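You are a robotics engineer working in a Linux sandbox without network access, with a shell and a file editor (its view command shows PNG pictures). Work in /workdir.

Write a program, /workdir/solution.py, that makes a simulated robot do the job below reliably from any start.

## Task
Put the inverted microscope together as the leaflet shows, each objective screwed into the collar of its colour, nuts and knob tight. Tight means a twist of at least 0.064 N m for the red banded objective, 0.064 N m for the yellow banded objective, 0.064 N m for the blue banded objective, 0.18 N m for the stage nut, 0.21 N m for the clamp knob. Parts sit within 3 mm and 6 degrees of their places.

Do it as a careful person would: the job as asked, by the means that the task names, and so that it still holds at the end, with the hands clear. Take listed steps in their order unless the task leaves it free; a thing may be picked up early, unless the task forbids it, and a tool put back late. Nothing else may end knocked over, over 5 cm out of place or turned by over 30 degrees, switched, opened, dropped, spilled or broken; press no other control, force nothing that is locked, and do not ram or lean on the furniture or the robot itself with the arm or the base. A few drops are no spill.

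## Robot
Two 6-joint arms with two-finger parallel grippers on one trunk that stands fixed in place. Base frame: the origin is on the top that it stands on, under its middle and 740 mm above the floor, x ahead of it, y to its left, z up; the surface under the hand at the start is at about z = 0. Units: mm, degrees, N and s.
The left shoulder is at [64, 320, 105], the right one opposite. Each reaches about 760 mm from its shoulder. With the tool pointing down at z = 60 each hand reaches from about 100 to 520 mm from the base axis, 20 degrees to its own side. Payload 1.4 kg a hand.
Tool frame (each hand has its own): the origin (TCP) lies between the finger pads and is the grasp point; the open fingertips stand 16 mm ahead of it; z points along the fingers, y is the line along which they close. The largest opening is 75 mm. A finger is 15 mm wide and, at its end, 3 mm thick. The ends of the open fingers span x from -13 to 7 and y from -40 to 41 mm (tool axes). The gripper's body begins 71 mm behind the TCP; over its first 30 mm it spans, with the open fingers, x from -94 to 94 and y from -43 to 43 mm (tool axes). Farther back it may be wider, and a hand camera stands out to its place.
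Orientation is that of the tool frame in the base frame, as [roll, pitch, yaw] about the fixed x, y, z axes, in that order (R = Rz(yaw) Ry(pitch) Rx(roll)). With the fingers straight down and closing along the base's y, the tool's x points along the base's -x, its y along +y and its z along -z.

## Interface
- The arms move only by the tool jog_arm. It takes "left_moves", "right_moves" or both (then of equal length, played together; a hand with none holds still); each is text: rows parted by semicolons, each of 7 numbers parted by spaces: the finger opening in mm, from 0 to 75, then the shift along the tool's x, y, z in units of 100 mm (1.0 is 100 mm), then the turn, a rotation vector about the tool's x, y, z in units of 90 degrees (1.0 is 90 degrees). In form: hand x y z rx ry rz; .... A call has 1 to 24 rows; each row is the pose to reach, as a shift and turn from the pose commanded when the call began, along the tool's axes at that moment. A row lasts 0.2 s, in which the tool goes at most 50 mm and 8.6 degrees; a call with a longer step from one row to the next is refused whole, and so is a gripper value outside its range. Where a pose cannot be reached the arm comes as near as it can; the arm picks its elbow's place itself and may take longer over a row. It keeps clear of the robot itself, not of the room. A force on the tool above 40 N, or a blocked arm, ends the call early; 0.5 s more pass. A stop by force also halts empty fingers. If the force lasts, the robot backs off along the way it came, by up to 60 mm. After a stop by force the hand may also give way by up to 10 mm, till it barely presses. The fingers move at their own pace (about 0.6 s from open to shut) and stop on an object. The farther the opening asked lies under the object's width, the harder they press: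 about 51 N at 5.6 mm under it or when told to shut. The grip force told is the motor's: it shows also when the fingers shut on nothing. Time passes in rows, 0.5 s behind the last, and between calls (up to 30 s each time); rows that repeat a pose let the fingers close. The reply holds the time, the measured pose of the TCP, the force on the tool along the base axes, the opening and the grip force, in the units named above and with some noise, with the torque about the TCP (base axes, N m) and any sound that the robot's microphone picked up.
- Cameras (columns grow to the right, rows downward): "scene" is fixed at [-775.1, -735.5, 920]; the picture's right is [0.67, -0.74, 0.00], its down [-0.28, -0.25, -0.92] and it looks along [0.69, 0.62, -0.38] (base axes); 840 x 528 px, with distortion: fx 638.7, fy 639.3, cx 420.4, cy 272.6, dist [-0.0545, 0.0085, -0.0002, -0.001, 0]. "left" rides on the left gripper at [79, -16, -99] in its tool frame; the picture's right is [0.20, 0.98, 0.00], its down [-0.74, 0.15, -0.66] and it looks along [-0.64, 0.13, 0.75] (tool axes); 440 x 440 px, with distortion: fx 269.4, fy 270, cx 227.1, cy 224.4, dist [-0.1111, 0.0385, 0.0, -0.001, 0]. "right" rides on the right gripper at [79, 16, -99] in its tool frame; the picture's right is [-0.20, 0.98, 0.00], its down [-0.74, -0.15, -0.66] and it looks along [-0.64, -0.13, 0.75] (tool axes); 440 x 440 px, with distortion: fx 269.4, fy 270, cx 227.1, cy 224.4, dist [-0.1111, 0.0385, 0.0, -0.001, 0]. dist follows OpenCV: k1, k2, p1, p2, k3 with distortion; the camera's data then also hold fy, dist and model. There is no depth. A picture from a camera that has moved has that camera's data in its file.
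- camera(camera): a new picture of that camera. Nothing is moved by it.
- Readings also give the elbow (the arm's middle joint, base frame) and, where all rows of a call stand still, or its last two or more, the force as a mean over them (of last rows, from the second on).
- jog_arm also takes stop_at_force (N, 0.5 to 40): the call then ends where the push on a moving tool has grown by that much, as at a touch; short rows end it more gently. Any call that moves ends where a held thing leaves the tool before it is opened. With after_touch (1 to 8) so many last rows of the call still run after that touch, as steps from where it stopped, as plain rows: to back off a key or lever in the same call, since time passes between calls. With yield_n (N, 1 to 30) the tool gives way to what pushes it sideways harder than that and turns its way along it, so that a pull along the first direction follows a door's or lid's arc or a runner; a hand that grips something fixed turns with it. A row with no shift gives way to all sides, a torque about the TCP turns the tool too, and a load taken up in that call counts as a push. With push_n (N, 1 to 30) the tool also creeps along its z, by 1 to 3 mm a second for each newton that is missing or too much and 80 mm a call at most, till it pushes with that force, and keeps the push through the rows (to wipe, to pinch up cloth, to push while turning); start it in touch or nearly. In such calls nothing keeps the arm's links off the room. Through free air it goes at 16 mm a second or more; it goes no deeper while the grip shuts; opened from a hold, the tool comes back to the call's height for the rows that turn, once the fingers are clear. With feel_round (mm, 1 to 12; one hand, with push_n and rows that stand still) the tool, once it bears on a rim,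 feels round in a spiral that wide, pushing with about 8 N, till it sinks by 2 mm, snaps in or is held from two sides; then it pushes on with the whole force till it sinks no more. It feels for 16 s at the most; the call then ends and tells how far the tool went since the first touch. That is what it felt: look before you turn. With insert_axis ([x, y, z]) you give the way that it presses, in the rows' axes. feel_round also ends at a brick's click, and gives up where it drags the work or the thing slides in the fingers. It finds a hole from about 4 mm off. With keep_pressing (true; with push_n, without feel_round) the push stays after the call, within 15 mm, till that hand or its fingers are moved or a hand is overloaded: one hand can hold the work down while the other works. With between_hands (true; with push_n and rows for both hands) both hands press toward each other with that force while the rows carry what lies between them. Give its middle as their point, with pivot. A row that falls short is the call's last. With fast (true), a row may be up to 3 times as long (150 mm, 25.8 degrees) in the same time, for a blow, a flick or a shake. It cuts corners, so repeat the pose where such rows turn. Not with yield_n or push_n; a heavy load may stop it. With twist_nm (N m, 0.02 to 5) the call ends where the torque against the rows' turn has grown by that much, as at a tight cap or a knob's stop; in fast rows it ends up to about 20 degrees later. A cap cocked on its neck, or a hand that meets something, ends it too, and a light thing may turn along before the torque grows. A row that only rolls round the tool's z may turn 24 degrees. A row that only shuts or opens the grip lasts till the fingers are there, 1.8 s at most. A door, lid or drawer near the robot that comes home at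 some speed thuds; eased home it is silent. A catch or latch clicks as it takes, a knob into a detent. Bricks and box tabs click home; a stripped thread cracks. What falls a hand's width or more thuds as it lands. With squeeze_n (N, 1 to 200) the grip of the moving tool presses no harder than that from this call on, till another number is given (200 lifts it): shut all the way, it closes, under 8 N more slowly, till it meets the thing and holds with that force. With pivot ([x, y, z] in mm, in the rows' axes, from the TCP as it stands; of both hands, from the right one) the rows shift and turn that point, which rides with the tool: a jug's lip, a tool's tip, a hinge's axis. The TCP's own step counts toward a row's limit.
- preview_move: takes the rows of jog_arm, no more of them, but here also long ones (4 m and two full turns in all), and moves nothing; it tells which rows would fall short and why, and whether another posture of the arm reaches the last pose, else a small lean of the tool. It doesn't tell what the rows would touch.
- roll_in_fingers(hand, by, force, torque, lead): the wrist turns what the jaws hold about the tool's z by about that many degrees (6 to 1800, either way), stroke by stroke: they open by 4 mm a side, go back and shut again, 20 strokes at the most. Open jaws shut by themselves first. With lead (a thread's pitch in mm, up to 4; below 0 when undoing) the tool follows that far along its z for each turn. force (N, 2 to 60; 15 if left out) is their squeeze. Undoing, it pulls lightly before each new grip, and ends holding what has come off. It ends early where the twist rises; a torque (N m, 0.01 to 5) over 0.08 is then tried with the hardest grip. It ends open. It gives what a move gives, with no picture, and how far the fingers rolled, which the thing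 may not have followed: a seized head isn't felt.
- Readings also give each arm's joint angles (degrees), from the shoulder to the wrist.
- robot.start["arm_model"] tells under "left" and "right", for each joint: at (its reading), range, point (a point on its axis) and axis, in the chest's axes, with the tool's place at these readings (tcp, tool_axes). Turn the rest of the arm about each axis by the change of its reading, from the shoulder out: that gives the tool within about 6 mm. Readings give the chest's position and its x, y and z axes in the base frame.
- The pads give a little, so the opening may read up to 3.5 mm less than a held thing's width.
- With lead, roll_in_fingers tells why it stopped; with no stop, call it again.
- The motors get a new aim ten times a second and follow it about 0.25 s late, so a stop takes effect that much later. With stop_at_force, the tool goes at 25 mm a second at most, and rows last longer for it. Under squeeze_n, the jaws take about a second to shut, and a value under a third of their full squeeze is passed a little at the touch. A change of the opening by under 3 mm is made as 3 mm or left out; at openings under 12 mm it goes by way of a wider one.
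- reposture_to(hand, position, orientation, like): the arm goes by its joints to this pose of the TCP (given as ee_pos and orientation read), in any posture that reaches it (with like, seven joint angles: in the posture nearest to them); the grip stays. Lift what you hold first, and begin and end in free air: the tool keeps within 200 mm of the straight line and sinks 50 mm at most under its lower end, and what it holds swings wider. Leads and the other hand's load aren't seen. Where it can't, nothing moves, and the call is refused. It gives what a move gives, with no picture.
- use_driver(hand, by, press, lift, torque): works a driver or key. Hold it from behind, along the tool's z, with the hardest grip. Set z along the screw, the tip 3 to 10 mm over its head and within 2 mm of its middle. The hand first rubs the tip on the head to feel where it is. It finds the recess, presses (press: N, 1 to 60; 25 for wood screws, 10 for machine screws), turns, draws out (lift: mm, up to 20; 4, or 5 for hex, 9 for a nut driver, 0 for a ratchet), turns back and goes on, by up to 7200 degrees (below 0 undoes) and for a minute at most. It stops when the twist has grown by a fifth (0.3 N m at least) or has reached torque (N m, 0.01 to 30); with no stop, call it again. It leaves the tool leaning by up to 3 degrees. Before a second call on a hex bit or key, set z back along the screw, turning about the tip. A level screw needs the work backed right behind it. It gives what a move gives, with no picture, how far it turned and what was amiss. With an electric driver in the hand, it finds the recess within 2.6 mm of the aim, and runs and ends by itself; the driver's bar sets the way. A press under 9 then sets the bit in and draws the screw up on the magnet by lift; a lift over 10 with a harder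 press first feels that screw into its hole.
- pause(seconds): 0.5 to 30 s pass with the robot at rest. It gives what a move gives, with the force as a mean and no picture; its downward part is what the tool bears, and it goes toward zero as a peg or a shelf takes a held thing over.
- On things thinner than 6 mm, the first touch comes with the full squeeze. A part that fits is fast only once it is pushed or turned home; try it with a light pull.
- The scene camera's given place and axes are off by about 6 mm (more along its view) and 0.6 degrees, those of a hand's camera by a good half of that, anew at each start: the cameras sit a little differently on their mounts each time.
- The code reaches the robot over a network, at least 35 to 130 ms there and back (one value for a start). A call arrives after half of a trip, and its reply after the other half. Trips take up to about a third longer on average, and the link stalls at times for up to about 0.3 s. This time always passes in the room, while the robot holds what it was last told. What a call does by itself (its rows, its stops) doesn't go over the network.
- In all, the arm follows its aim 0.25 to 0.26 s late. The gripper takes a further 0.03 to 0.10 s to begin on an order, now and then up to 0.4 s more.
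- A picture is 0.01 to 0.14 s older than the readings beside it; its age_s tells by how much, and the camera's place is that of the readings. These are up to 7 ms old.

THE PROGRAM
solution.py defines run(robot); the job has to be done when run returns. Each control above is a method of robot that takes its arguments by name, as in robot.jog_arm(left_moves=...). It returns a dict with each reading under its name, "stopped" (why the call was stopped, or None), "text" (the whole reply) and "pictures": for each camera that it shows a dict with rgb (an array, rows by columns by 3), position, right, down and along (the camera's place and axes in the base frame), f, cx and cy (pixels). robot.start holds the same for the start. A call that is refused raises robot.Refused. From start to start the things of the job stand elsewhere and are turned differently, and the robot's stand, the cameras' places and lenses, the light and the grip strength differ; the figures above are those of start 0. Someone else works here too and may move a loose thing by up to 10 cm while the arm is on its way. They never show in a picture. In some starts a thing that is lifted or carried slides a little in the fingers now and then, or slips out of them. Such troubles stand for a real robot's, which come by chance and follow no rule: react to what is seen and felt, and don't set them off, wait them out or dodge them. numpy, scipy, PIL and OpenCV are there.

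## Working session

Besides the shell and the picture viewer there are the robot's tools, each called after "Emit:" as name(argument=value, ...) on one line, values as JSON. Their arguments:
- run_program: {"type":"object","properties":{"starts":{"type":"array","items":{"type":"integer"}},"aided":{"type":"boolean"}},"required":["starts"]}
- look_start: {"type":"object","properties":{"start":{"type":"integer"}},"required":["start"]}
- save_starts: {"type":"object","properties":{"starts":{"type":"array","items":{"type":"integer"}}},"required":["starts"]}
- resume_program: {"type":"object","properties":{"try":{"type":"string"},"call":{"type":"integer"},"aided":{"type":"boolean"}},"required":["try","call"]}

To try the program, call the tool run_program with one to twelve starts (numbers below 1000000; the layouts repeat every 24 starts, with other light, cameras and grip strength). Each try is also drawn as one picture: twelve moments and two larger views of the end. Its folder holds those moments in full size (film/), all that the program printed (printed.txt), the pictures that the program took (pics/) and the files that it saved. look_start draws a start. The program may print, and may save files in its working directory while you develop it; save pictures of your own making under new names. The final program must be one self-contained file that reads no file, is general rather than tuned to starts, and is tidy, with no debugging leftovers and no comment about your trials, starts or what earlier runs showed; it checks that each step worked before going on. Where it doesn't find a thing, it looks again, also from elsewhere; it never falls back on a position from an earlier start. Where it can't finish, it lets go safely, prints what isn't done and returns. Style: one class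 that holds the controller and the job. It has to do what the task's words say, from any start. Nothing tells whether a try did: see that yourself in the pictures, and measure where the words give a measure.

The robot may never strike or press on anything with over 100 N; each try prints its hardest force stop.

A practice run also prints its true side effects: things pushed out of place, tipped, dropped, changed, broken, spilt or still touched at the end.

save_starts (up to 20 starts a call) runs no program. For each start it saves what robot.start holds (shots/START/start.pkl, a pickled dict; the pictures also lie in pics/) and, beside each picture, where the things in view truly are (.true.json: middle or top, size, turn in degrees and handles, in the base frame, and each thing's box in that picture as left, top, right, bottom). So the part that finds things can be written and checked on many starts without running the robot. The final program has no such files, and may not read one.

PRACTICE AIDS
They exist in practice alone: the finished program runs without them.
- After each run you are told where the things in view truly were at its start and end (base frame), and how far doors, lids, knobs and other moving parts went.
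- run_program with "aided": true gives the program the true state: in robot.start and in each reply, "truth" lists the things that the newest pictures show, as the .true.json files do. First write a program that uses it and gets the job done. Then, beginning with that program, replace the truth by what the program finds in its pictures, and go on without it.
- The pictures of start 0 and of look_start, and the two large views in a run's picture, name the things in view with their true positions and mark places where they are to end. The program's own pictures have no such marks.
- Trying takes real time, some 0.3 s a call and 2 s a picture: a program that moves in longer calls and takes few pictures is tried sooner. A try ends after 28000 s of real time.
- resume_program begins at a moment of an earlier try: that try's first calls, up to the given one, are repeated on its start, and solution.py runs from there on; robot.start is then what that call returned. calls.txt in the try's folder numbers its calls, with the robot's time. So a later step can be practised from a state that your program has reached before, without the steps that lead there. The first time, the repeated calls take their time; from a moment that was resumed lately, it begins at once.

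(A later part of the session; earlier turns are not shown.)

```bash
cd /workdir; sed -n 330,660p src/b_see.py
```

```text
                edges = subjects and trace(view, scene, subjects)
                if not (edges and len(edges.curve)):
                    return Record(state=self.state, cov=self.cov, quality={}, extent={}, surprise=0, agreed=0, expected=0)
                room = elbow_room(edges)
            frames = np.array([frame for _, frame in scene])
            point = carry(frames[edges.owner], edges.local[:, None])[:, 0]
            pixel = project(view, point)
            if reach is None:
                offset = ((project(view, carry(guess, point)) - pixel) * edges.normal).sum(1)
                clear, weight = 0 * offset, .2
            else:
                offset, clear = measure(view, edges, pixel, reach, room if reach <= 3 else None)
                weight = clear * (room.min(1) > 2.2) / (1 + (offset / (.25 * reach)) ** 2) / (.17 * reach) ** 2
            weight = weight * np.minimum(1, 5 / np.bincount(edges.curve)[edges.curve])
            slope = np.stack([((project(view, point + .01 * axis) - pixel) * edges.normal).sum(1) / .01
                              for axis in (X, Y, Z)], -1) @ camera[:3, :3].T
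            rows = np.c_[slope, np.cross(carry(camera, point), slope)]
            information, pull = np.zeros_like(self.cov), np.zeros_like(state)
            for index in np.unique(edges.owner):
                mine, motion = edges.owner == index, motions[id(owners[index])] - motions[arm.name]
                weighted = rows[mine].T * weight[mine]
                information += motion.T @ (weighted @ rows[mine]) @ motion
                pull += motion.T @ (weighted @ (offset[mine] + rows[mine] @ (motion @ (state - self.state))))
            gain = np.linalg.inv(np.eye(len(state)) + information @ self.cov)
            cov = self.cov @ gain
            state, surprise = self.state + cov @ pull, (gain @ pull) @ cov @ pull
        plain = edges.sides[:, 0] == edges.sides[:, 1]
        count = np.where(plain, .3, 1) * np.where(room.min(1) > 2.2, 1, .2)
        agreed = np.bincount(edges.owner, count * (clear > .2) * (abs(offset) < .9), len(owners))
        extent = np.bincount(edges.owner, count, len(owners))
        return Record(state=state, cov=(cov + cov.T) / 2, surprise=surprise, agreed=agreed.sum(), expected=extent.sum(),
                      quality={id(owners[i]): agreed[i] / (extent[i] + 1) for i in subjects},
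                      extent={id(owners[i]): extent[i] for i in subjects})

    def believe(self, fit):
        self.state, self.cov = fit.state, fit.cov

    def search(self, view, kind, tilt, level):
        """The likeliest poses of a kind of thing resting at some level, and in a camera that may be tilted."""
        body, camera, period = MODELS[kind], self.camera(view.arm) @ spin(X, tilt), PERIOD.get(kind, 0)
        slack, anchor = slack_for(body), body.centre * (kind != 'leaflet')
        rows, columns = view.open.shape
        pixels = grid(np.arange(0, columns, slack), np.arange(0, rows, slack))
        points = self.on_level(camera, rays_of(view, pixels), anchor[2] + level)
        distance = norm(points - camera[:3, 3])
        pixel_size = body.radius * view.lens[0, 0] / distance
        keep = self.in_work_area(points) & (distance < 650) & (pixel_size < 330)
        keep &= self.distance_to(self.known(), points) > 0
        if level:
            keep &= self.distance_to(self.known('stand') + self.known('stage plate'), points - (anchor[2] + 2) * Z) < 0
        for stand in self.known('stand'):
            keep &= norm(points - self.place_of(stand)[:3, 3]) < 630
        materials = np.r_[body.cones[:, 10], body.quads[:, 12]]
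        key = CREAM if CREAM in materials else int(materials.max() if kind.count('objective') == 0 else materials[3])
        if key != STEEL:
            present = (likeness(view, slack)[key] < .6) | ~view.open
            keep &= cv2.distanceTransform(present.astype(np.uint8), cv2.DIST_L2, 3)[pixels[:, 1], pixels[:, 0]] < .5 * pixel_size
        cells, found = (pixels // (22 * slack)) @ [1, 100], []
        for cell in np.unique(cells[keep]):
            spots = points[keep & (cells == cell)]
            size = pixel_size[keep & (cells == cell)].mean()
            turns = np.arange(0, 30, np.clip(130 * slack / size, 5, 15)) if period else np.zeros(1)
            away = (spots.mean(0) - camera[:3, 3]) @ [1, 1j, 0]
            for yaw in np.angle(away, True) + [-45, -15, 15] if kind == 'leaflet' else np.arange(0, period or 1, 30):
                frames = pose(spots[:, None], (yaw + turns)[:, None] * Z).reshape(-1, 4, 4) @ pose(-anchor)
                middle = pose(spots.mean(0), (yaw + turns.mean()) * Z) @ pose(-anchor)
                edges = trace(view, [(body, inverse(camera) @ middle)], [0], max(3, size / 7), slack + 1, False)
                rating = rate(view, thinned(edges, 70), inverse(camera) @ frames, slack)
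                found.append((rating.max(), frames[rating.argmax()]))
        best = []
        for rating, frame in sorted(found, key=lambda item: -item[0]):
            if rating < .2 or len(best) > slack:
                break
            change = [untwist(inverse(other) @ frame) for other in best]
            if all(norm(c[:3]) > min(.4 * body.radius, 40) or period and abs(c[5]) > 20 for c in change):
                best.append(frame)
        return [(frame, inverse(camera) @ frame) for frame in best]

    def distance_to(self, things, points):
        """Signed distance from points to the nearest solid of some things, up to 130 mm."""
        flat = points.reshape(-1, 3)
        nearest = np.full(len(flat), 130.)
        for thing in things:
            body = MODELS[thing.kind]
            local = carry(inverse(self.place_of(thing)), flat)
            near = np.flatnonzero(((local - body.centre) ** 2).sum(1) < (body.radius + 130) ** 2)
            for solid in body.solids if len(near) else ():
                beyond = abs(carry(solid[:12].reshape(3, 4), local[near]))
                if not solid[13]:
                    beyond = np.c_[norm(beyond[:, :2]), np.full(len(near), -1e3), beyond[:, 2]]
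                beyond -= solid[12:]
                nearest[near] = np.minimum(nearest[near], norm(np.maximum(beyond, 0)) + np.minimum(beyond.max(1), 0))
        return nearest.reshape(points.shape[:-1])

    def calibrate_mount(self, view):
        """Find how the camera sits on the hand from where it sees the fingers."""
        view = Record(**{**vars(view), 'open': view.open | True})
        edges = trace(view, self.scene(view.arm, self.state)[:3], (0, 1), aside=3)
        edges.local = edges.point
        moves = pose(grid(*[np.arange(-9, 9.1, 1.5)] * 3))
        fits = [self.match(view, [], (4, 3, 2, 2), True, moves[i]) for i in np.argsort(-rate(view, edges, moves, 2))[:4]]
        self.believe(max(fits, key=lambda fit: fit.agreed))

    def appraise(self, view, thing, state):
        """How well a thing's edges and colours agree with a picture."""
        scene = self.scene(view.arm, state)
        index = self.index_of(thing)
        edges = trace(view, scene, [index], 3)
        return rate(view, edges, scene[index][1][None], 1)[0] if len(edges.curve) else 0

    def hunt(self, view, edges, about, cov, count, slack):
        """The move about some axes that best lays traced edges on the picture, by random trials that narrow down."""
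        edges.local, root, draws = edges.point, np.linalg.cholesky(cov), np.zeros((1, 6))
        for stage in range(4):
            draws = self.random.choice(draws, count) + self.random.normal(size=(count, 6)) @ root.T * .6 ** stage
            rating = rate(view, edges, about @ twist(draws) @ inverse(about), max(slack - stage, 2))
            draws = draws[np.argsort(-rating)[:15]]
        return about @ twist(draws[0]) @ inverse(about)

    def home_in(self, view, thing, frame, seen):
        """Refine a thing's rough pose in the camera, allowing for the camera's errors."""
        body, camera, slack = MODELS[thing.kind], self.camera(view.arm), slack_for(MODELS[thing.kind])
        self.put(thing, frame, ON_TABLE)
        centre = carry(seen, [body.centre])[0]
        about = pose(centre, unit(np.cross(Z, centre)) * np.degrees(np.arccos(unit(centre)[2])))
        motions, aside = self.motions(self.state), 1.2 * slack * norm(centre) / view.lens[0, 0]
        slope = np.linalg.solve(screws(camera @ about), motions[id(thing)] - motions[view.arm.name])
        information = np.linalg.inv(slope @ self.cov @ slope.T) + np.diag(np.array([aside, aside, 99, 5, 5, 5]) ** -2.)
        edges = thinned(trace(view, [(body, seen)], [0], 4, 3, False), 130)
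        return self.hunt(view, edges, about, np.linalg.inv(information), 40 * slack ** 2, slack) @ seen

    def try_out(self, view, thing, frame, seen):
        """Fit a thing on the table from a rough pose and its pose in the camera, and tell how convincing it looks."""
        self.put(thing, frame, ON_TABLE)
        guess = seen @ inverse(frame) @ self.camera(view.arm)
        fit = self.match(view, [thing], (4, 3, 2, 2) if thing.kind in GRIPS else WIDE, guess=guess)
        return np.sqrt(self.appraise(view, thing, fit.state) * fit.quality.get(id(thing), 0)), fit

    def scan(self, view, kinds, tilt=0):
        """Look in a picture for those things of some kinds whose place is not known.

        Things that fell are sought in any posture, and on the stand too.
        """
        def missing(kind):
            return next((thing for thing in self.things if thing.frame is None and thing.part == POSTURES[kind].part
                         and (thing.fell or thing.part == kind)), None)

        finds = []
        for kind in filter(missing, kinds):
            thing = missing(kind)
            thing.kind = kind
            for level in LEVELS if thing.fell and kind in GRIPS else [0]:
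                for frame, seen in self.search(view, kind, tilt, level):
                    seen = self.home_in(view, thing, frame, seen)
                    merit, fit = self.try_out(view, thing, frame, seen)
                    finds.append(Record(merit=merit - .03 * (kind != thing.part) - .05 * (level > 0), kind=kind, frame=frame,
                                        seen=seen, centre=self.centre_of(thing, fit.state)))
                    thing.frame = None
        for find in sorted(finds, key=lambda find: -find.merit):
            thing, room = missing(find.kind), self.distance_to(self.known(), find.centre)
            astray = thing and thing.last is not None and norm((find.centre - thing.last)[:2]) > 250
            if thing and room > 5 and find.merit > (.76 if find.kind == 'leaflet' else .63 if astray else .55):
                thing.kind, thing.trust, thing.proven, view.merit[id(thing)] = find.kind, 0, False, find.merit
                self.believe(self.try_out(view, thing, find.frame, find.seen)[1])
                self.log('FOUND', find.kind, find.merit, untwist(self.place_of(thing))[[0, 1, 2, 5]], [f'{f.kind} {f.merit:.2f}' for f in finds if thing.fell and f.merit > .45])

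    def loosen(self, thing, spread, axes):
        """Allow for a thing having moved along some axes, which are given in its carrier."""
        root = np.linalg.solve(screws(thing.frame), screws(axes)) * spread
        self.cov[np.ix_(thing.slots, thing.slots)] += root @ root.T

    def track(self, view, thing, axes, spread, loosen=True):
        """Follow a thing that may have moved along some axes, which are given in its carrier; far if it fits badly."""
        def quality(fit):
            return fit.quality.get(id(thing), 1)

        def merit(fit):
            return quality(fit) * self.appraise(view, thing, fit.state)

        def likeliest(count, scale):
            draws = self.random.normal(size=(count, 6)) * np.linspace(0, scale, count)[:, None]
            moves = about @ twist(draws * spread) @ inverse(about)
            rating = rate(view, edges, moves, 2) / (1 + norm(draws) / 25 / max(scale - 1, 1))
            return moves[rating.argmax()], rating.max() / max(rating[0], 1e-3)

        scene, index = self.scene(view.arm, self.state), self.index_of(thing)
        edges = thinned(trace(view, scene, [index], 4, 3), 120)
        edges.local, about = edges.point, scene[index][1] @ inverse(thing.frame) @ axes
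        levers = norm(np.cross(carry(inverse(about), edges.point)[:, None], np.eye(3))).max(0, initial=30)
        spread = spread * np.r_[1, 1, 1, 30 / levers]
        self.loosen(thing, .07 * spread, axes)
        if len(edges.curve) < 9:
            return
        move, gain = likeliest(4000, 1.5)
        if gain > 1.12:
            self.log('slip', thing.kind, untwist(inverse(about) @ move @ about), gain)
            self.loosen(thing, loosen * .7 * spread, axes)
            self.believe(self.match(view, [thing], guess=move))
        near, cov = self.match(view, [thing]), self.cov.copy()
        if quality(near) < .6:
            self.loosen(thing, 2 * spread, axes)
            far = max((self.match(view, [thing], WIDE, guess=likeliest(1500, 5)[0]) for _ in range(6)), key=merit)
            self.log('far', thing.kind, quality(near), quality(far), merit(near), merit(far), (far.state - self.state)[thing.slots])
            self.believe(far if merit(far) > max(1.5 * merit(near), .2) else Record(state=self.state, cov=cov))

    def look(self, arm, released=None, spread=None):
        """Take a picture and update everything in it. Things that are plainly not where they were are sought anew.

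        A picture that doesn't fit tells nothing while the camera's own place is uncertain.
        """
        view = self.picture(arm)
        if arm.held and arm.held.kind == 'lamp pillar':
            self.check_slide(view, arm.held)
        if arm.held:
            self.track(view, arm.held, PAD, (3, .3, 4, .7, 5, .5), arm.held.trust > 0)
        things = [thing for thing in self.known() if thing.kind != 'leaflet']
        if released:
            self.believe(self.fit_scene(view, [thing for thing in things if thing is not released]))
            self.track(view, released, released.frame, spread)
        first = fit = self.match(view, [released]) if released else self.fit_scene(view, things)
        agreement = sum(fit.extent[id(thing)] * (fit.quality[id(thing)] - .5) for thing in things
                        if thing.proven and id(thing) in fit.extent)
        if agreement < 0 and np.trace(self.camera_cov(arm)[:3, :3]) > 12 ** 2:
            self.log('look', view, arm.name, 'not registered')
            return view
        doubted = [id(thing) for thing in things if fit.quality.get(id(thing), 0) < .35 and fit.extent.get(id(thing))]
        if doubted:
            fit = self.fit_scene(view, [thing for thing in things if id(thing) not in doubted and not released])
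        self.believe(fit)
        view.merit = {id(thing): np.sqrt(self.appraise(view, thing, self.state) * first.quality[id(thing)])
                      for thing in things if first.extent.get(id(thing), 0) > (120 if thing.kind == 'stand' else 12)}
        self.log('look', view, arm.name, f'{fit.agreed:.0f}/{fit.expected:.0f} s{fit.surprise:.0f}', [(t.kind, view.merit[id(t)]) for t in things if id(t) in view.merit])
        for thing in things:
            if thing.carrier is None and view.merit.get(id(thing), 1) < .82:
                if thing.kind == 'lamp pillar':
                    self.reconsider(view, thing, thing.kind, 90)
                elif thing.fell and thing.kind in LOOK_ALIKE:
                    self.reconsider(view, thing, LOOK_ALIKE[thing.kind])
            merit = view.merit.get(id(thing), .5)
            thing.trust = max(min(thing.trust + int(merit > .6) - int(merit < .42) - int(merit < .2), 2), -1)
            thing.proven |= thing.trust > 1
            if thing.trust < 0 and thing.carrier is None:
                self.forget(thing)
        if any(thing.frame is None for thing in self.things):
            for tilt in (0, 3, -3):
                self.scan(view, ['stand'], tilt)
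            self.scan(view, ['leaflet'] * len(self.known('stand')))
            if self.known('stand') and (self.known('leaflet') or self.searching):
                self.scan(view, list(GRIPS))
                self.unseen *= 1 - .85 * self.sight(arm, self.camera(arm), self.cells, True)
        return view

    def reconsider(self, view, thing, kind, turn=0):
        """Fit a thing afresh, as it is and in a like posture or heading, and take that one if it fits clearly better."""
        def trial(posture, rough):
            thing.kind = posture
            return self.try_out(view, thing, rough, self.home_in(view, thing, rough, inverse(self.camera(view.arm)) @ rough))

        kept = Record(state=self.state.copy(), cov=self.cov.copy(), frame=thing.frame, kind=thing.kind)
        here = self.place_of(thing)
        (plain, _), (other, fit) = trial(thing.kind, here), trial(kind, here @ spin(Z, turn))
        if other > max(plain, view.merit[id(thing)], .53) + .07:
            self.log('turned', kept.kind, kind, plain, other)
            view.merit[id(thing)] = other
        else:
            thing.kind, thing.frame, fit = kept.kind, kept.frame, kept
        self.believe(fit)

    def check_slide(self, view, thing):
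        """Fit the held pillar at every height in the fingers, and shift it there if one fits clearly better."""
        frame, cov, trials = thing.frame, self.cov.copy(), []
        gripped_at = (inverse(frame @ twist(self.state[thing.slots])) @ PAD)[2, 3]
        self.loosen(thing, (2, .3, 2, .5, 2, .4), PAD)
        for lift in (0, *gripped_at - np.arange(100, 152, 3)):
            thing.frame = frame @ shift(Z, lift)
            fit = self.match(view, [thing], WIDE)
            merit = fit.quality.get(id(thing), 0) * self.appraise(view, thing, fit.state)
            trials.append(Record(merit=merit + .08 * (abs(lift) < 5), lift=lift, frame=thing.frame, fit=fit))
        best = max(trials, key=lambda trial: trial.merit)
        self.log('slide', best.lift, best.merit, max(t.merit for t in trials if abs(t.lift - best.lift) > 7))
        if abs(best.lift) < 5 or best.merit < .3:
            thing.frame, self.cov = frame, cov
        else:
            thing.frame = best.frame
            self.believe(best.fit)

    def forget(self, thing):
        """A thing is not where it was: the table round that place has to be searched again."""
        self.log('forget', thing.kind)
        if thing.frame is not None:
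            centre = self.centre_of(thing)
            thing.last = centre if thing.proven else thing.last
            apart = norm((self.cells - centre)[:, :2])
            self.unseen = np.maximum(self.unseen, .02 + np.exp(-(apart / 110) ** 2))
        thing.frame = thing.carrier = None

    def camera_cov(self, arm):
        """Covariance of a camera's pose, in its own axes."""
        slope = np.linalg.solve(screws(self.camera(arm)), self.motions(self.state)[arm.name])
        return slope @ self.cov @ slope.T

    def fit_scene(self, view, things):
        """Match a picture with a short and a long reach; if the camera's pose is uncertain, search for that too."""
        def score(fit):
            return fit.agreed - fit.surprise / 2

        arm, resting = view.arm, [thing for thing in things if not self.is_arm(thing.carrier)]
        fit, cov = max(self.match(view, things), self.match(view, things, WIDE), key=score), self.camera_cov(arm)
        spread = np.sqrt(np.diag(cov))
        doubt = norm(spread[3:5]) + norm(spread[:2]) / 5
        if resting and (doubt > .6 or fit.agreed < .5 * fit.expected):
            edges = thinned(trace(view, self.scene(arm, self.state), [self.index_of(thing) for thing in resting], 7, 4), 200)
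            if not len(edges.curve):
                return fit
            edges.local, limit = edges.point, np.clip(2.5 * doubt, 2.4, 10.2)
            span, rolls = np.arange(-limit, limit + .1, .6), int(spread[5] * 1.5)
            turns = grid(span, span, np.arange(-rolls, rolls + 1) * 1.5)
            rating, guesses = rate(view, edges, pose(turn=turns), 3), []
            for _ in range(3):
                guesses.append(pose(turn=turns[rating.argmax()]))
                rating[norm(turns - turns[rating.argmax()]) < 1.6] = 0
            guesses += [self.hunt(view, edges, np.eye(4), 1.5 * cov, 4000, 4) for _ in range(5 * (norm(spread[:3]) > 12))]
            fit = max([fit] + [self.match(view, things, WIDE, guess=guess) for guess in guesses], key=score)
        return fit
```

```bash
cd /workdir; cat src/c_move.py
```

```text
    # ------------------------------------------------------------ moving

    def joints_for(self, arm, tools):
        """Joint readings that truly put a hand at some poses, and the degrees they have to spare."""
        read = tools
        for _ in range(3):
            read = read @ inverse(chain(arm.base, solve(arm.base, read)[0], self.state[arm.slots])[-1]) @ tools
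        return solve(arm.base, read)

    def reading_for(self, arm, tools):
        return chain(arm.base, self.joints_for(arm, tools)[0])[-1]

    def jog(self, arm, reads, hold=0, **options):
        """Send a hand through poses as its motors read them. Returns why it was stopped, if it was."""
        reads = np.array([arm.aim] * int(arm.opening != arm.opened) + [*reads] + [reads[-1]] * hold)
        arm.opened = arm.opening
        for first in range(0, len(reads), 24):
            rows = untwist(inverse(arm.aim) @ reads[first:first + 24]) / np.repeat([100, 90], 3)
            text = ';'.join(' '.join(f'{value:.5f}' for value in (arm.opening, *row)) for row in rows)
            reply = self.robot.jog_arm(**{arm.name + '_moves': text}, **options)
            self.note(reply)
            arm.aim, arm.parked = reads[first + len(rows) - 1], False
            short = any(words in reply['text'] for words in ('out of reach', 'short by'))
            if reply['stopped'] or short:
                arm.aim = arm.read
            if self.check_load(arm):
                raise RuntimeError('a part slipped out of the fingers')
            if short:
                self.shun(arm, 'the arm could not follow its path')
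            if reply['stopped']:
                return reply['stopped']
        return None

    @staticmethod
    def shun(arm, trouble):
        """Give up a move, and keep away from the arm's present posture from now on."""
        arm.blocked = np.vstack([arm.blocked, solve(arm.base, arm.read)[0]])
        raise RuntimeError(trouble)

    def check_load(self, arm):
        """Tell whether a hand has lost its load; that then has to be found again."""
        lost = arm.held and arm.gap < arm.least_gap
        if lost:
            self.forget(arm.held)
            arm.held.fell, arm.held = True, None
        return lost

    def follow(self, arm, tools, pace=1., hold=2, **options):
        """Take a hand smoothly along closely spaced poses as read."""
        steps = untwist(inverse(tools[:-1]) @ tools[1:])
        length = np.r_[0, np.cumsum(np.maximum(norm(steps[:, :3]) / 36, norm(steps[:, 3:]) / 7) / pace + 1e-9)]
        rows = int(length[-1] + min(2, 1.5 * np.sqrt(length[-1]))) + 1
        speed = np.minimum(np.minimum(np.arange(rows) + 1, rows - np.arange(rows)), 3)
        place = np.interp(np.cumsum(speed) / speed.sum() * length[-1], length, np.arange(len(tools)))
        index = np.minimum(place.astype(int), len(steps) - 1)
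        return self.jog(arm, tools[index] @ twist(steps[index] * (place - index)[:, None]), hold, **options)

    def slide(self, arm, goal, pace=.5, **options):
        """Move a hand along a straight line to a true pose."""
        start = self.tool(arm)
        way = start @ twist(np.linspace(0, 1, 6)[:, None] * untwist(inverse(start) @ goal))
        reads = self.reading_for(arm, way)
        return self.follow(arm, np.array([arm.aim, *reads[1:]]), pace, **options)

    def creep(self, arm, goal):
        """Move a hand slowly by what it lacks to a true pose, adding to whatever push it has."""
        lacking = inverse(arm.read) @ self.reading_for(arm, goal)
        self.follow(arm, np.array([arm.aim, arm.aim @ lacking]), .06, hold=1)

    def back_off(self, arm, length):
        """Leave a part or a seat the way the hand came, as far as the arm reaches."""
        goals = shift(arm.way_out, np.linspace(0, length, 12)) @ self.tool(arm)
        reached = np.cumprod(self.joints_for(arm, goals)[1] > -1).sum()
        self.slide(arm, goals[max(reached - 1, 0)], hold=1)

    def set_fingers(self, arm, opening, squeeze=200):
        arm.opening = float(np.clip(opening, 0, 75))
        self.jog(arm, [arm.aim], 0 if opening else 2, squeeze_n=squeeze)

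    def room(self, arm, joints, gap, things, floor, held=None):
        """Least free room round an arm at stacks of joint readings, for each kind of obstacle.

        `held` is a ball cover of its load.
        """
        frames = chain(arm.base, joints, self.state[arm.slots])
        balls = np.vstack([hand_balls(gap, arm.mount)] + [held] * (held is not None))
        hand, links = carry(frames[-1], balls[:, :3]), link_balls(frames)
        points, radii = np.concatenate([hand, links[..., 9:, :]], -2), np.r_[balls[:, 3], LINK_BALLS[9:, 4]]
        own = np.concatenate([links[..., :9, :], np.broadcast_to(LINK_BALLS[:9, 4:], links[..., :9, :1].shape)], -1)
        fixed = np.vstack([TRUNK] + [FOOT_PLATE + [*other.base[:3, 3], 0] for other in self.arms])
        over_floor = points[..., 2] - floor - 8 * np.r_[(balls[:, 2] < -60) & (balls[:, 3] > 1), LINK_BALLS[9:, 4] > 0]
        return np.stack([(self.distance_to(things, points) - 8 * (radii > 15) - radii).min(-1), (over_floor - radii).min(-1),
                         (self.distance_to(things, links[..., 4:9, :]) - LINK_BALLS[4:9, 4] - 8).min(-1),
                         3 * (between(hand, balls[:, 3], own) - 18), 3 * (between(points, radii, fixed) - 22),
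                         10 * (norm(joints[..., None, :] - arm.blocked).min(-1, initial=99) - 5)], -1)

    def free_room(self, arm, joints):
        """Room for a journey: high over things not yet found, wide of the free pillar, and with the dish level."""
        things = [thing for thing in self.known() if not self.is_arm(thing.carrier)]
        in_hand = arm.held and inverse(self.tool(arm)) @ self.place_of(arm.held)
        held = arm.held and cover(MODELS[arm.held.kind], in_hand)
        pillar = self.known('lamp pillar')
        floor = LOW if self.known('stand') and (arm.held or pillar and pillar[0].trust > 0) else HIGH
        room = self.room(arm, joints, arm.gap, things, floor - 22, held)
        if pillar and pillar[0].carrier is None:
            beside = self.room(arm, joints, arm.gap, pillar, -99, held)
            room = np.c_[room, np.maximum(.4 * beside, beside - 35)]
        if arm.held and arm.held.kind == 'culture dish':
            lean = norm((chain(arm.base, joints, self.state[arm.slots])[-1] @ in_hand)[..., :2, 2])
            room = np.c_[room, 4 * (13 - np.degrees(lean))]
        return room

    def route(self, arm, ends, margin):
        """The shortest way between two postures through random raised ones that keeps some margin, as straight legs.

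        Near a cramped end less will do, but hardly any only toward the obstacle that cramps it.
        """
        upright = arm.held is not None and arm.held.kind == 'culture dish'
        share = self.random.choice([0, 0, .15, .3, .5, .7, .85, 1, 1], (400, 1))
        tools = chain(arm.base, ends[0] + share * (ends[1] - ends[0]))[-1]
        outward = unit((tools[:, :3, 3] - arm.base[:3, 3]) * [1, 1, 0])
        offsets = self.random.uniform((-170, -60, 0, 0, -50), (50, 60, 190, 35 * (not upright), 50), (400, 5))
        out, side, up, lean, turn = (offsets * self.random.uniform(.2, 1.2, (400, 1))).T[..., None]
        tools[:, :3, :3] = (pose(turn=-lean * np.cross(Z, outward)) @ pose(turn=turn * Z) @ tools)[:, :3, :3]
        tools[:, :3, 3] += out * outward + side * np.cross(Z, outward) + up * Z
        vias, spare = solve(arm.base, tools)
        vias = vias[spare > 2]
        nodes = np.r_[ends, vias[self.free_room(arm, vias).min(-1) > margin + 2][:70]]
        tips, rooms = chain(arm.base, ends)[-1][:, :3, 3], self.free_room(arm, ends)
        rooms = np.minimum(rooms, np.maximum(rooms.min(-1, keepdims=True), 8))
        lengths = norm((nodes[:, None] - nodes) * [7, 6, 6, 4, 3, 1.5]) + 30
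        legs = {}
        while len(legs) < 250:
            before = shortest_path(lengths, directed=False, indices=0, return_predecessors=True)[1]
            if before[1] < 0:
                break
            way = [1]
            while way[0]:
                way.insert(0, before[way[0]])
            unchecked = [leg for leg in zip(way, way[1:]) if leg not in legs]
            if not unchecked:
                self.log('travel', arm.name, nodes[way].round(), len(legs), rooms.min(-1), margin)
                return [legs[leg] for leg in zip(way, way[1:])]
            a, b = unchecked[0]
            joints = legs[a, b] = np.linspace(nodes[a], nodes[b], 3 + int(lengths[a, b] / 14))
            gone = norm(chain(arm.base, joints)[-1][:, None, :3, 3] - tips)[..., None]
            if (self.free_room(arm, joints) < np.minimum((rooms - 2 + margin * gone / 100).min(1), margin)).any():
                lengths[a, b] = lengths[b, a] = 0
        return None

    def travel(self, arm, goal):
        """Take a hand round all things to a true pose."""
        end, spare = self.joints_for(arm, goal)
        if spare < 0:
            raise RuntimeError('a pose is out of reach')
        ends = np.array([solve(arm.base, arm.read)[0], end])
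        legs = next(filter(None, (self.route(arm, ends, margin) for margin in (20, 16, 12, 9, 7, 5))), None)
        if not legs:
            raise RuntimeError('there is no free way for the arm')
        arm.aim, arm.way_out = arm.read, None
        for leg in legs:
            if self.follow(arm, chain(arm.base, leg)[-1], .6 if arm.held else 1, 2 * (leg is legs[-1])):
                self.shun(arm, 'the arm met something on its way')

    @staticmethod
    def lookout(arm, heading, reach, height, pitch, turn=0):
        """A pose of the hand in the axes of its arm; all numbers may be stacks."""
        place = np.multiply.outer(reach, X) + np.multiply.outer(height, Z)
        return arm.base @ spin(Z, heading) @ pose(place) @ spin(Z, turn) @ spin(Y, 180 - np.asarray(pitch))

    def park(self, arm):
        if not arm.parked:
            self.travel(arm, self.lookout(arm, 95 if arm.name == 'left' else -30, 240, 225, 22))
            arm.parked = True

    def give_way_to(self, arm):
        self.park(self.arms[arm is self.arms[0]])

    # ------------------------------------------------------------ searching

    def sight(self, arm, cameras, points, hidden=False):
        """How well a hand's camera shows some points from each of many poses, from 0 to 1."""
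        local = carry(inverse(cameras), points)
        pixel = project(arm.view, local)
        u, v = np.moveaxis(np.clip(pixel, 0, np.array(arm.view.open.shape[::-1]) - 1).astype(int), -1, 0)
        steep = (cameras[..., None, 2, 3] - points[:, 2]) / norm(local)
        value = arm.inner[v, u] * (local[..., 2] > 60) * np.clip(1.7 - norm(local) / 300, 0, 1) * np.clip(3 * steep - .6, 0, 1)
        if hidden:
            scene = [(MODELS[thing.kind], inverse(cameras) @ self.place_of(thing)) for thing in self.known()]
            shown = np.flatnonzero(value)
            value[shown] *= cast(scene, unit(local[shown]))[0] > norm(local[shown]) - 45
        return value

    def vantage(self, arm, points, weights):
        """Go to where a hand's camera best shows some points, and look."""
        here = solve(arm.base, arm.read)[0]
        first = -90 if arm.name == 'left' else -15
        near = 480 if self.known('leaflet') else 260
        tools = self.lookout(arm, *self.random.uniform((first, 130, 90, 0, -75), (100, near, 250, 40, 75), (900, 5)).T)
        joints, spare = self.joints_for(arm, tools)
        keep = spare > 3
        keep[keep] = self.free_room(arm, joints[keep]).min(-1) > 22 + min(self.doubt(arm, arm.read), 20)
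        if not keep.any():
            raise RuntimeError('there is no free place to look from')
        tools, cameras = tools[keep], tools[keep] @ arm.mount
        ease = self.random.uniform(.85, 1, len(tools)) / (1 + abs(joints[keep] - here)[:, 0] / 200)
        best = np.argsort(-self.sight(arm, cameras, points) @ weights * ease)[:10]
        gains = [self.sight(arm, cameras[i], points, True) @ weights * ease[i] for i in best]
        self.travel(arm, tools[best[np.argmax(gains)]])
        return self.look(arm)

    def doubt(self, arm, tool, thing=None):
        """Spread of a hand's true place at a pose, as seen from a thing if one is given."""
        errors = self.state[arm.slots] + .01 * np.eye(len(arm.slots) + 1, len(arm.slots), -1)
        tips = chain(arm.base, solve(arm.base, tool)[0], errors)[-1][:, :3, 3]
        slope = np.zeros((3, len(self.state)))
        slope[:, arm.slots] = (tips[1:] - tips[0]).T / .01
        if thing:
            motion = self.motions(self.state)[id(thing)]
            slope -= motion[:3] + np.cross(motion[3:].T, tips[0]).T
        return np.sqrt(np.trace(slope @ self.cov @ slope.T))

    def explore(self):
        """Look at what is left unsearched of the table, and again at things that were seen only once."""
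        arm, lost = self.arms[0], any(thing.frame is None for thing in self.things)
        unsure = [self.centre_of(thing) for thing in self.known()
                  if thing.trust < 1 and thing.carrier is None and thing.kind != 'leaflet']
        stand = self.known('stand')
        centre = self.place_of(stand[0])[:3, 3] if stand else arm.base[:3, 3] + 250 * X
        weights = self.unseen * np.exp(-(norm(self.cells - centre) / 480) ** 4) * (self.distance_to(self.known(), self.cells) > 0)
        self.searching = True
        self.give_way_to(arm)
        self.vantage(arm, np.vstack([self.cells, *unsure]), np.r_[weights * lost, [8] * len(unsure)])

    def survey(self):
        """Calibrate both cameras and find everything."""
        for arm in self.arms:
            arm.view = self.picture(arm)
            self.calibrate_mount(arm.view)
            border = np.pad(self.picture(arm).open[1:-1, 1:-1], 1).astype(np.uint8)
            arm.inner = np.clip(cv2.distanceTransform(border, cv2.DIST_L2, 3) / 25 - .3, 0, 1)
            here = self.tool(arm)
            heading = solve(arm.base, arm.read)[0][0]
            self.slide(arm, shift(Z, 225 - here[2, 3]) @ here @ pose(turn=-24 * spin(Z, heading)[:3, 1] @ here[:3, :3]), 1)
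        left, right = self.arms
        self.park(right)
        for heading, reach in ((0, 140), (20, 140), (-15, 200), (10, 180), (-30, 140), (40, 140), (-8, 130)):
            if not (self.known('stand') and self.known('leaflet')):
                self.travel(left, self.lookout(left, heading, reach, 215, 26))
                self.look(left)
        for count in range(30):
            if all(thing.frame is not None and (thing.trust > 0 or thing.kind == 'leaflet' or count > 12)
                   for thing in self.things):
                break
            self.explore()
        if not self.known('stand'):
            raise RuntimeError('the stand cannot be found')
        self.fitted['stand'] = self.known('stand')[0]
        self.log('CK', 'survey')
```

```bash
cd /workdir; sed -n 1,270p src/d_job.py
```

```text
    # ------------------------------------------------------------ choosing grips

    def strain(self, arm, tools, axis, rise, gap, things, daring=0):
        """How awkward each of some hand poses is, with its approach along an axis; infinite where impossible.

        The margins round things are cut by `daring`.
        """
        poses = shift(axis, np.array([0, .3, 1]) * rise) @ tools[..., None, :, :]
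        joints, spare = self.joints_for(arm, poses)
        spare, room = spare.min(-1), np.zeros(poses.shape[:-2])
        if (spare > 2).any():
            room[spare > 2] = self.room(arm, joints[spare > 2], gap, things, -8).min(-1) + daring
        room = np.minimum(room.min(-1), room[..., -1] - 6)
        cost = 40 / np.clip(spare, 2, 20) + 40 / np.clip(room, 1, 10) + abs(joints[..., 0, 4:]) @ [1 / 10, 1 / 30]
        return np.where(room > 1.2, cost + 12 * (arm.name == 'right'), np.inf)

    def others(self, *things):
        return [other for other in self.known() if not any(other is thing for thing in things)]

    def plan(self, thing, start, seat, clear=RISE, without=(), daring=0):
        """The best arm and grip to take a part from one pose to another. The cost is infinite if there is none.

        The right arm reaches the stand only at a stretch, where it is too soft for close fits.
        """
        others, period, top = self.others(thing, *without), PERIOD.get(thing.kind), 2 * MODELS[thing.kind].centre[2]
        seats = seat @ spin(Z, np.arange(0, 360, period or 15))
        plans = []
        for arm in self.arms:
            stretch = 25 * (arm.name == 'right' and seat[2, 3] > 40)
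            for style in GRIPS[thing.kind]:
                grips, skew, rise = grip_poses(style, PITCHES), spin(Z, style.skew), max(RISE, top + 15 - style.tip)
                taking = self.strain(arm, start @ skew @ grips, start[:3, 2], rise, style.gap, others, daring)
                tools = seats @ grips[:, :None if period else 1, None]
                giving = self.strain(arm, tools, seat[:3, 2], clear, min(style.width + 10, 75), others)
                cost = taking[..., None] + giving + PITCHES[:, None, None] / 7 + style.handicap + stretch
                pitch, turn, which = np.unravel_index(cost.argmin(), cost.shape)
                plans.append(Record(cost=cost.min(), arm=arm, style=style, grip=skew @ grips[pitch, turn], gap=style.gap,
                                    rise=rise, pitch=PITCHES[pitch],
                                    seated=inverse(seat) @ tools[pitch, turn if period else 0, which]))
        return min(plans, key=lambda plan: plan.cost)

    def plan_strokes(self, thing):
        """The arm and grip for turning a screwed part, and the longest stroke that they allow."""
        style, plans = GRIPS[thing.kind][0], []
        grips, gap = grip_poses(style, PITCHES), style.width + 10
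        for arm in self.arms:
            strain = self.strain(arm, self.place_of(thing) @ grips, Z, 25, gap, self.others(thing))
            sweeps = np.maximum.accumulate([np.roll(strain, k, -1) for k in range(15)], 0)
            cost = sweeps + (400 / (np.arange(15) - .9).clip(.1))[:, None, None] + PITCHES[:, None] / 7
            count, pitch, turn = np.unravel_index(cost.argmin(), cost.shape)
            plans.append(Record(cost=cost.min(), arm=arm, style=style, grip=grips[pitch, turn], gap=gap, rise=25,
                                pitch=PITCHES[pitch], stroke=15 * count))
        return min(plans, key=lambda plan: plan.cost)

    def plan_tipping(self, thing, start):
        """The arm and grip for a fallen part that lean halfway toward where it is to be tipped."""
        style, pitches, posture = GRIPS[thing.kind][0], np.array([50, 45, -35, -40]), POSTURES[thing.kind]
        grips, plans = grip_poses(style, pitches), []
        from_top = (inverse(posture.rest) @ grips)[..., 2, 2] < 0
        for arm in self.arms:
            cost = self.strain(arm, start @ grips, Z, RISE, style.gap, self.others(thing))
            cost[~from_top & (posture.nearer == thing.part)] = np.inf
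            pitch, turn = np.unravel_index(cost.argmin(), cost.shape)
            plans.append(Record(cost=cost.min(), arm=arm, style=style, grip=grips[pitch, turn], gap=style.gap, rise=RISE,
                                pitch=pitches[pitch]))
        return min(plans, key=lambda plan: plan.cost)

    def free_spots(self, thing, arm):
        """Poses for a part on free table in front of an arm, the roomiest first."""
        body, first = MODELS[thing.kind], -80 if arm.name == 'left' else -10
        heading, reach, turn = self.random.uniform((first, 200, 0), (80, 480, 360), (4000, 3)).T
        spots = arm.base @ spin(Z, heading) @ shift(X, reach) @ spin(Z, turn) @ pose(-body.centre * [1, 1, 0])
        points = carry(spots, cover(body, np.eye(4))[:, :3])
        room = np.minimum.reduce([self.distance_to(self.others(thing), points), norm(points[..., :2]) - 110,
                                  norm((points - arm.base[:3, 3])[..., :2]) - 130]).min(1)
        return spots[np.argsort(-room)[:(room > 25).sum()]]

    # ------------------------------------------------------------ picking up

    def confirm(self, arm, thing, kind):
        """Look at a thing again, and give it up if it is not where and how it was."""
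        before = self.place_of(thing)
        merit = self.look(arm).merit.get(id(thing), .5)
        if merit < (.45 if thing.carrier is None else .25) and thing.frame is not None and thing.trust < 2:
            self.forget(thing)
        change = untwist(inverse(before) @ self.place_of(thing))
        if thing.kind != kind or norm(change[:3]) > 12 or norm(change[3:]) > 10:
            raise RuntimeError(f'the {kind} has been moved')

    def reach_for(self, thing, plan):
        """Put the open fingers round a part."""
        arm, kind = plan.arm, thing.kind
        self.give_way_to(arm)
        for count in range(9):
            if self.doubt(arm, self.place_of(thing) @ plan.grip, thing) < max(4, 2 * count - 2):
                break
            points = np.array([self.place_of(other)[:3, 3] for other in self.known()])
            self.vantage(arm, points, np.exp(-norm(points - self.place_of(thing)[:3, 3]) / 150))
        else:
            raise RuntimeError(f'the {arm.name} camera finds nothing to go by')
        arm.opening = plan.gap
        self.travel(arm, self.place_of(thing) @ shift(Z, plan.rise) @ plan.grip)
        arm.entry, arm.way_out = self.tool(arm), self.place_of(thing)[:3, 2]
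        for height in (2, 0, 0):
            if height or norm(self.pad_offset(thing, plan)[:3]) > 1.6:
                if height:
                    self.confirm(arm, thing, kind)
                arm.aim = arm.read
                if self.slide(arm, self.place_of(thing) @ shift(Z, height) @ plan.grip, stop_at_force=15):
                    raise RuntimeError(f'the fingers met something beside the {thing.kind}')
                if height:
                    self.confirm(arm, thing, kind)

    def pad_offset(self, thing, plan):
        """From the pads to where they should be on a part."""
        return untwist(inverse(self.tool(plan.arm) @ PAD) @ self.place_of(thing) @ plan.grip @ PAD)

    def take(self, thing, plan):
        arm, style = plan.arm, plan.style
        self.log('plan', thing.kind, arm.name, 'cost', plan.cost, 'pitch', plan.pitch, 'width', style.width, 'skew', style.skew, self.joints_for(arm, self.place_of(thing) @ plan.grip)[0].round())
        self.reach_for(thing, plan)
        self.set_fingers(arm, 0, style.squeeze)
        offset = self.pad_offset(thing, plan)
        self.log('gripped', arm.gap, style.width, offset, self.robot.last[arm.name + '_gripper_force'])
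        if not -5 - style.squash < arm.gap - style.width < 3:
            self.set_fingers(arm, plan.gap)
            raise RuntimeError(f'the fingers missed the {thing.kind}')
        in_hand = PAD @ twist(offset * [1, 0, 1, 0, 1, 0]) @ inverse(plan.grip @ PAD) @ spin(Z, style.skew)
        self.put(thing, in_hand, (2, .3, .6, .7, 1.5, .7), arm, PAD @ spin(Y, plan.pitch))
        arm.held, arm.width, arm.least_gap, thing.trust = thing, style.width, style.width - 6 - style.squash, 0
        self.back_off(arm, plan.rise)
        self.look(arm)
        thing.trust, thing.proven = 2, True
        self.log('in hand', self.pad_offset(thing, plan), arm.gap, arm.force)

    # ------------------------------------------------------------ putting on

    def seat_of(self, step):
        return self.place_of(self.fitted[step.host]) @ step.seat if step.host else step.seat

    def miss(self, thing, step):
        """A part's offset from its seat, leaving out turns that make no difference."""
        offset = inverse(self.seat_of(step)) @ self.place_of(thing)
        return untwist(offset @ spin(Z, -idle_turn(thing.kind, offset)))

    def hand_for(self, arm, step, height, plan=None):
        """The pose of a hand that holds its part at some height over the seat."""
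        seat, in_hand = self.seat_of(step), inverse(self.tool(arm)) @ self.place_of(arm.held)
        offset = plan.seated @ in_hand if plan else inverse(seat) @ self.place_of(arm.held)
        return seat @ pose(height * Z, idle_turn(step.kind, offset) * Z) @ step.tilt @ inverse(in_hand)

    def line_up(self, arm, step):
        """Bring a held part right over its seat, and look at both."""
        self.slide(arm, self.hand_for(arm, step, step.depth + 7), stop_at_force=15)
        self.look(arm)
        arm.aim = arm.aim @ twist(untwist(inverse(arm.aim) @ arm.read) / 2)
        self.log('lined', self.miss(arm.held, step))

    def insert(self, arm, step):
        """Lower a held part into its seat. Where it bears on a rim, lift it and try a little to the side."""
        thing = arm.held
        for attempt in range(14):
            self.line_up(arm, step)
            if norm(self.miss(thing, step)[:2]) > 8:
                continue
            seat = self.seat_of(step)
            depthwise = unit(np.cross(np.cross(seat[:3, 2], (self.place_of(thing) - self.camera(arm))[:3, 3]), seat[:3, 2]))
            aside = seat[:3, :3] @ spin(Z, 137.5 * attempt)[:3, 0] * np.sqrt(max(attempt - 1, 0)) * .7
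            aside = pose(aside + depthwise * (.6 * aside @ depthwise - UNDERSHOOT.get(thing.kind, 0)))
            self.slide(arm, aside @ self.hand_for(arm, step, step.depth + 2.5), .06, hold=1)
            self.log('  above', self.miss(thing, step), arm.force)
            arm.aim, idle = arm.read, arm.force
            self.creep(arm, aside @ self.hand_for(arm, step, step.depth - 4))
            self.log('pecked', aside[:3, 3], self.miss(thing, step), arm.force)
            if self.miss(thing, step)[2] < step.depth - 1.8 and self.press_home(arm, step, aside, idle):
                return
            self.back_off(arm, step.depth + 7 - self.miss(thing, step)[2])
        raise RuntimeError(f'the {step.name} does not find its seat')

    def press_home(self, arm, step, aside, idle):
        """Push a part that has entered its seat on in short steps, until it is seen to be down.

        The hand gives way to side forces, and nothing that is wedged is forced.
        The long pillar, once it is well in, is left to slide home by its weight.
        """
        thing, axis = arm.held, self.seat_of(step)[:3, 2]
        for _ in range(int(step.depth / 3) + 8):
            push = (arm.force - idle) @ axis
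            side = arm.force - idle - push * axis
            give = pose(unit(side) * np.clip(.3 * (norm(side) - 2), 0, 2.5))
            if self.miss(thing, step)[2] < step.rest + .5 or push > 9:
                merit, miss = self.look(arm).merit.get(id(thing), .5), self.miss(thing, step)
                self.log('seen', self.miss(thing, step))
                if merit < .3 or norm(miss[:2]) > 6 or step.depth > 15 and miss[2] > step.depth - 8:
                    break
                allowed = np.interp(push, (9, 22), (1.7, np.clip((step.depth - step.rest) / 2, 1.7, 3)))
                if miss[2] < step.rest + allowed or step.kind == 'lamp pillar':
                    return True
                if push > 25 or norm(miss[3:5]) > 4 and step.kind != 'eyecup':
                    break
            self.creep(arm, give @ aside @ self.hand_for(arm, step, max(self.miss(thing, step)[2] - 5, step.rest - 2)))
            self.log('pressed', self.miss(thing, step), arm.force - idle, untwist(inverse(arm.read) @ arm.aim))
        return False

    def place(self, thing, step, plan):
        """Carry a held part to its seat or to a spot on the table, and let go of it there."""
        arm = plan.arm
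        self.travel(arm, self.hand_for(arm, step, step.clear, plan))
        self.look(arm)
        arm.aim, arm.entry, arm.way_out = arm.read, self.tool(arm), self.seat_of(step)[:3, 2]
        self.log('CK', step.name, 'brought')
        if step.host:
            self.insert(arm, step)
        else:
            self.line_up(arm, step)
            self.slide(arm, self.hand_for(arm, step, -2.5), .06, stop_at_force=15)
        self.settle(thing, step, step.rest, self.miss(thing, step)[5])
        arm.held = None
        self.let_go(arm, arm.width, max(step.clear, 25))
        self.inspect(arm, thing, step, step.rest)

    def settle(self, thing, step, height, turn=0):
        """Take a part to rest in its seat, and allow for all under it having shifted."""
        seated, lean = step.seat @ pose(height * Z, turn * Z), LEAN.get(thing.kind, .25)
        self.put(thing, seated, (.25, .25, 1.2, lean, lean, 1.5) if step.host else ON_TABLE, self.fitted.get(step.host))
        for link in self.ancestry(thing.carrier):
            lean = LEAN.get(link.kind, .1) / 2
            self.loosen(link, (.15, .15, .3 * (link.carrier is not None), lean, lean, .1 + lean), link.frame)

    def let_go(self, arm, width, rise):
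        self.slide(arm, self.tool(arm), hold=0)
        self.set_fingers(arm, width + 10)
        self.back_off(arm, rise)

    def inspect(self, arm, thing, step, height, least_merit=.3):
        """Look whether a part that was let go rests in its seat or nearby.

        In doubt it is looked at from elsewhere too, and the clearest sight of it decides.
        """
        marks, sights = carry(self.seat_of(step), MODELS[thing.kind].centre * [[1, 1, 1], [1, 1, 2]]), []
        for attempt in range(3):
            if attempt:
                self.vantage(arm, marks, [1, 1])
                self.settle(thing, step, height)
            for spread in ((0, 0, max(3, step.depth / 5), 0, 0, 1) if step.host else (3, 3, 0, 0, 0, 3), (4, 4, 4, 4, 4, 2)):
                merit = self.look(arm, thing, spread).merit.get(id(thing), 0)
                if merit > .45 or thing.frame is None:
                    break
            self.log('inspected', thing.frame is not None and self.miss(thing, step), merit)
            if thing.frame is not None:
                if merit > .45 and (not step.host or self.sits(thing, step, height)):
                    return
                sights.append((merit, thing.frame @ twist(self.state[thing.slots])))
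        merit, frame = max(sights, key=lambda sight: sight[0], default=(0, None))
        if merit < least_merit and not thing.tight:
            self.forget(thing)
            thing.fell = True
            raise RuntimeError(f'the {step.name} has left its seat')
        self.put(thing, frame, (1, 1, 1, .5, .5, 1.5), thing.carrier)
        if step.host and not self.sits(thing, step, height):
            raise RuntimeError(f'the {step.name} does not sit well')

    def seek_in_seat(self, step):
        """Look whether a part that was lost right over its seat has dropped into it."""
        arm, seat = self.arms[0], self.seat_of(step)
        for thing in self.things:
            lost = thing.part == step.kind and thing.frame is None and thing.last is not None
            if lost and norm((thing.last - seat[:3, 3])[:2]) < 50:
                thing.kind, thing.last, thing.proven = thing.part, None, False
```

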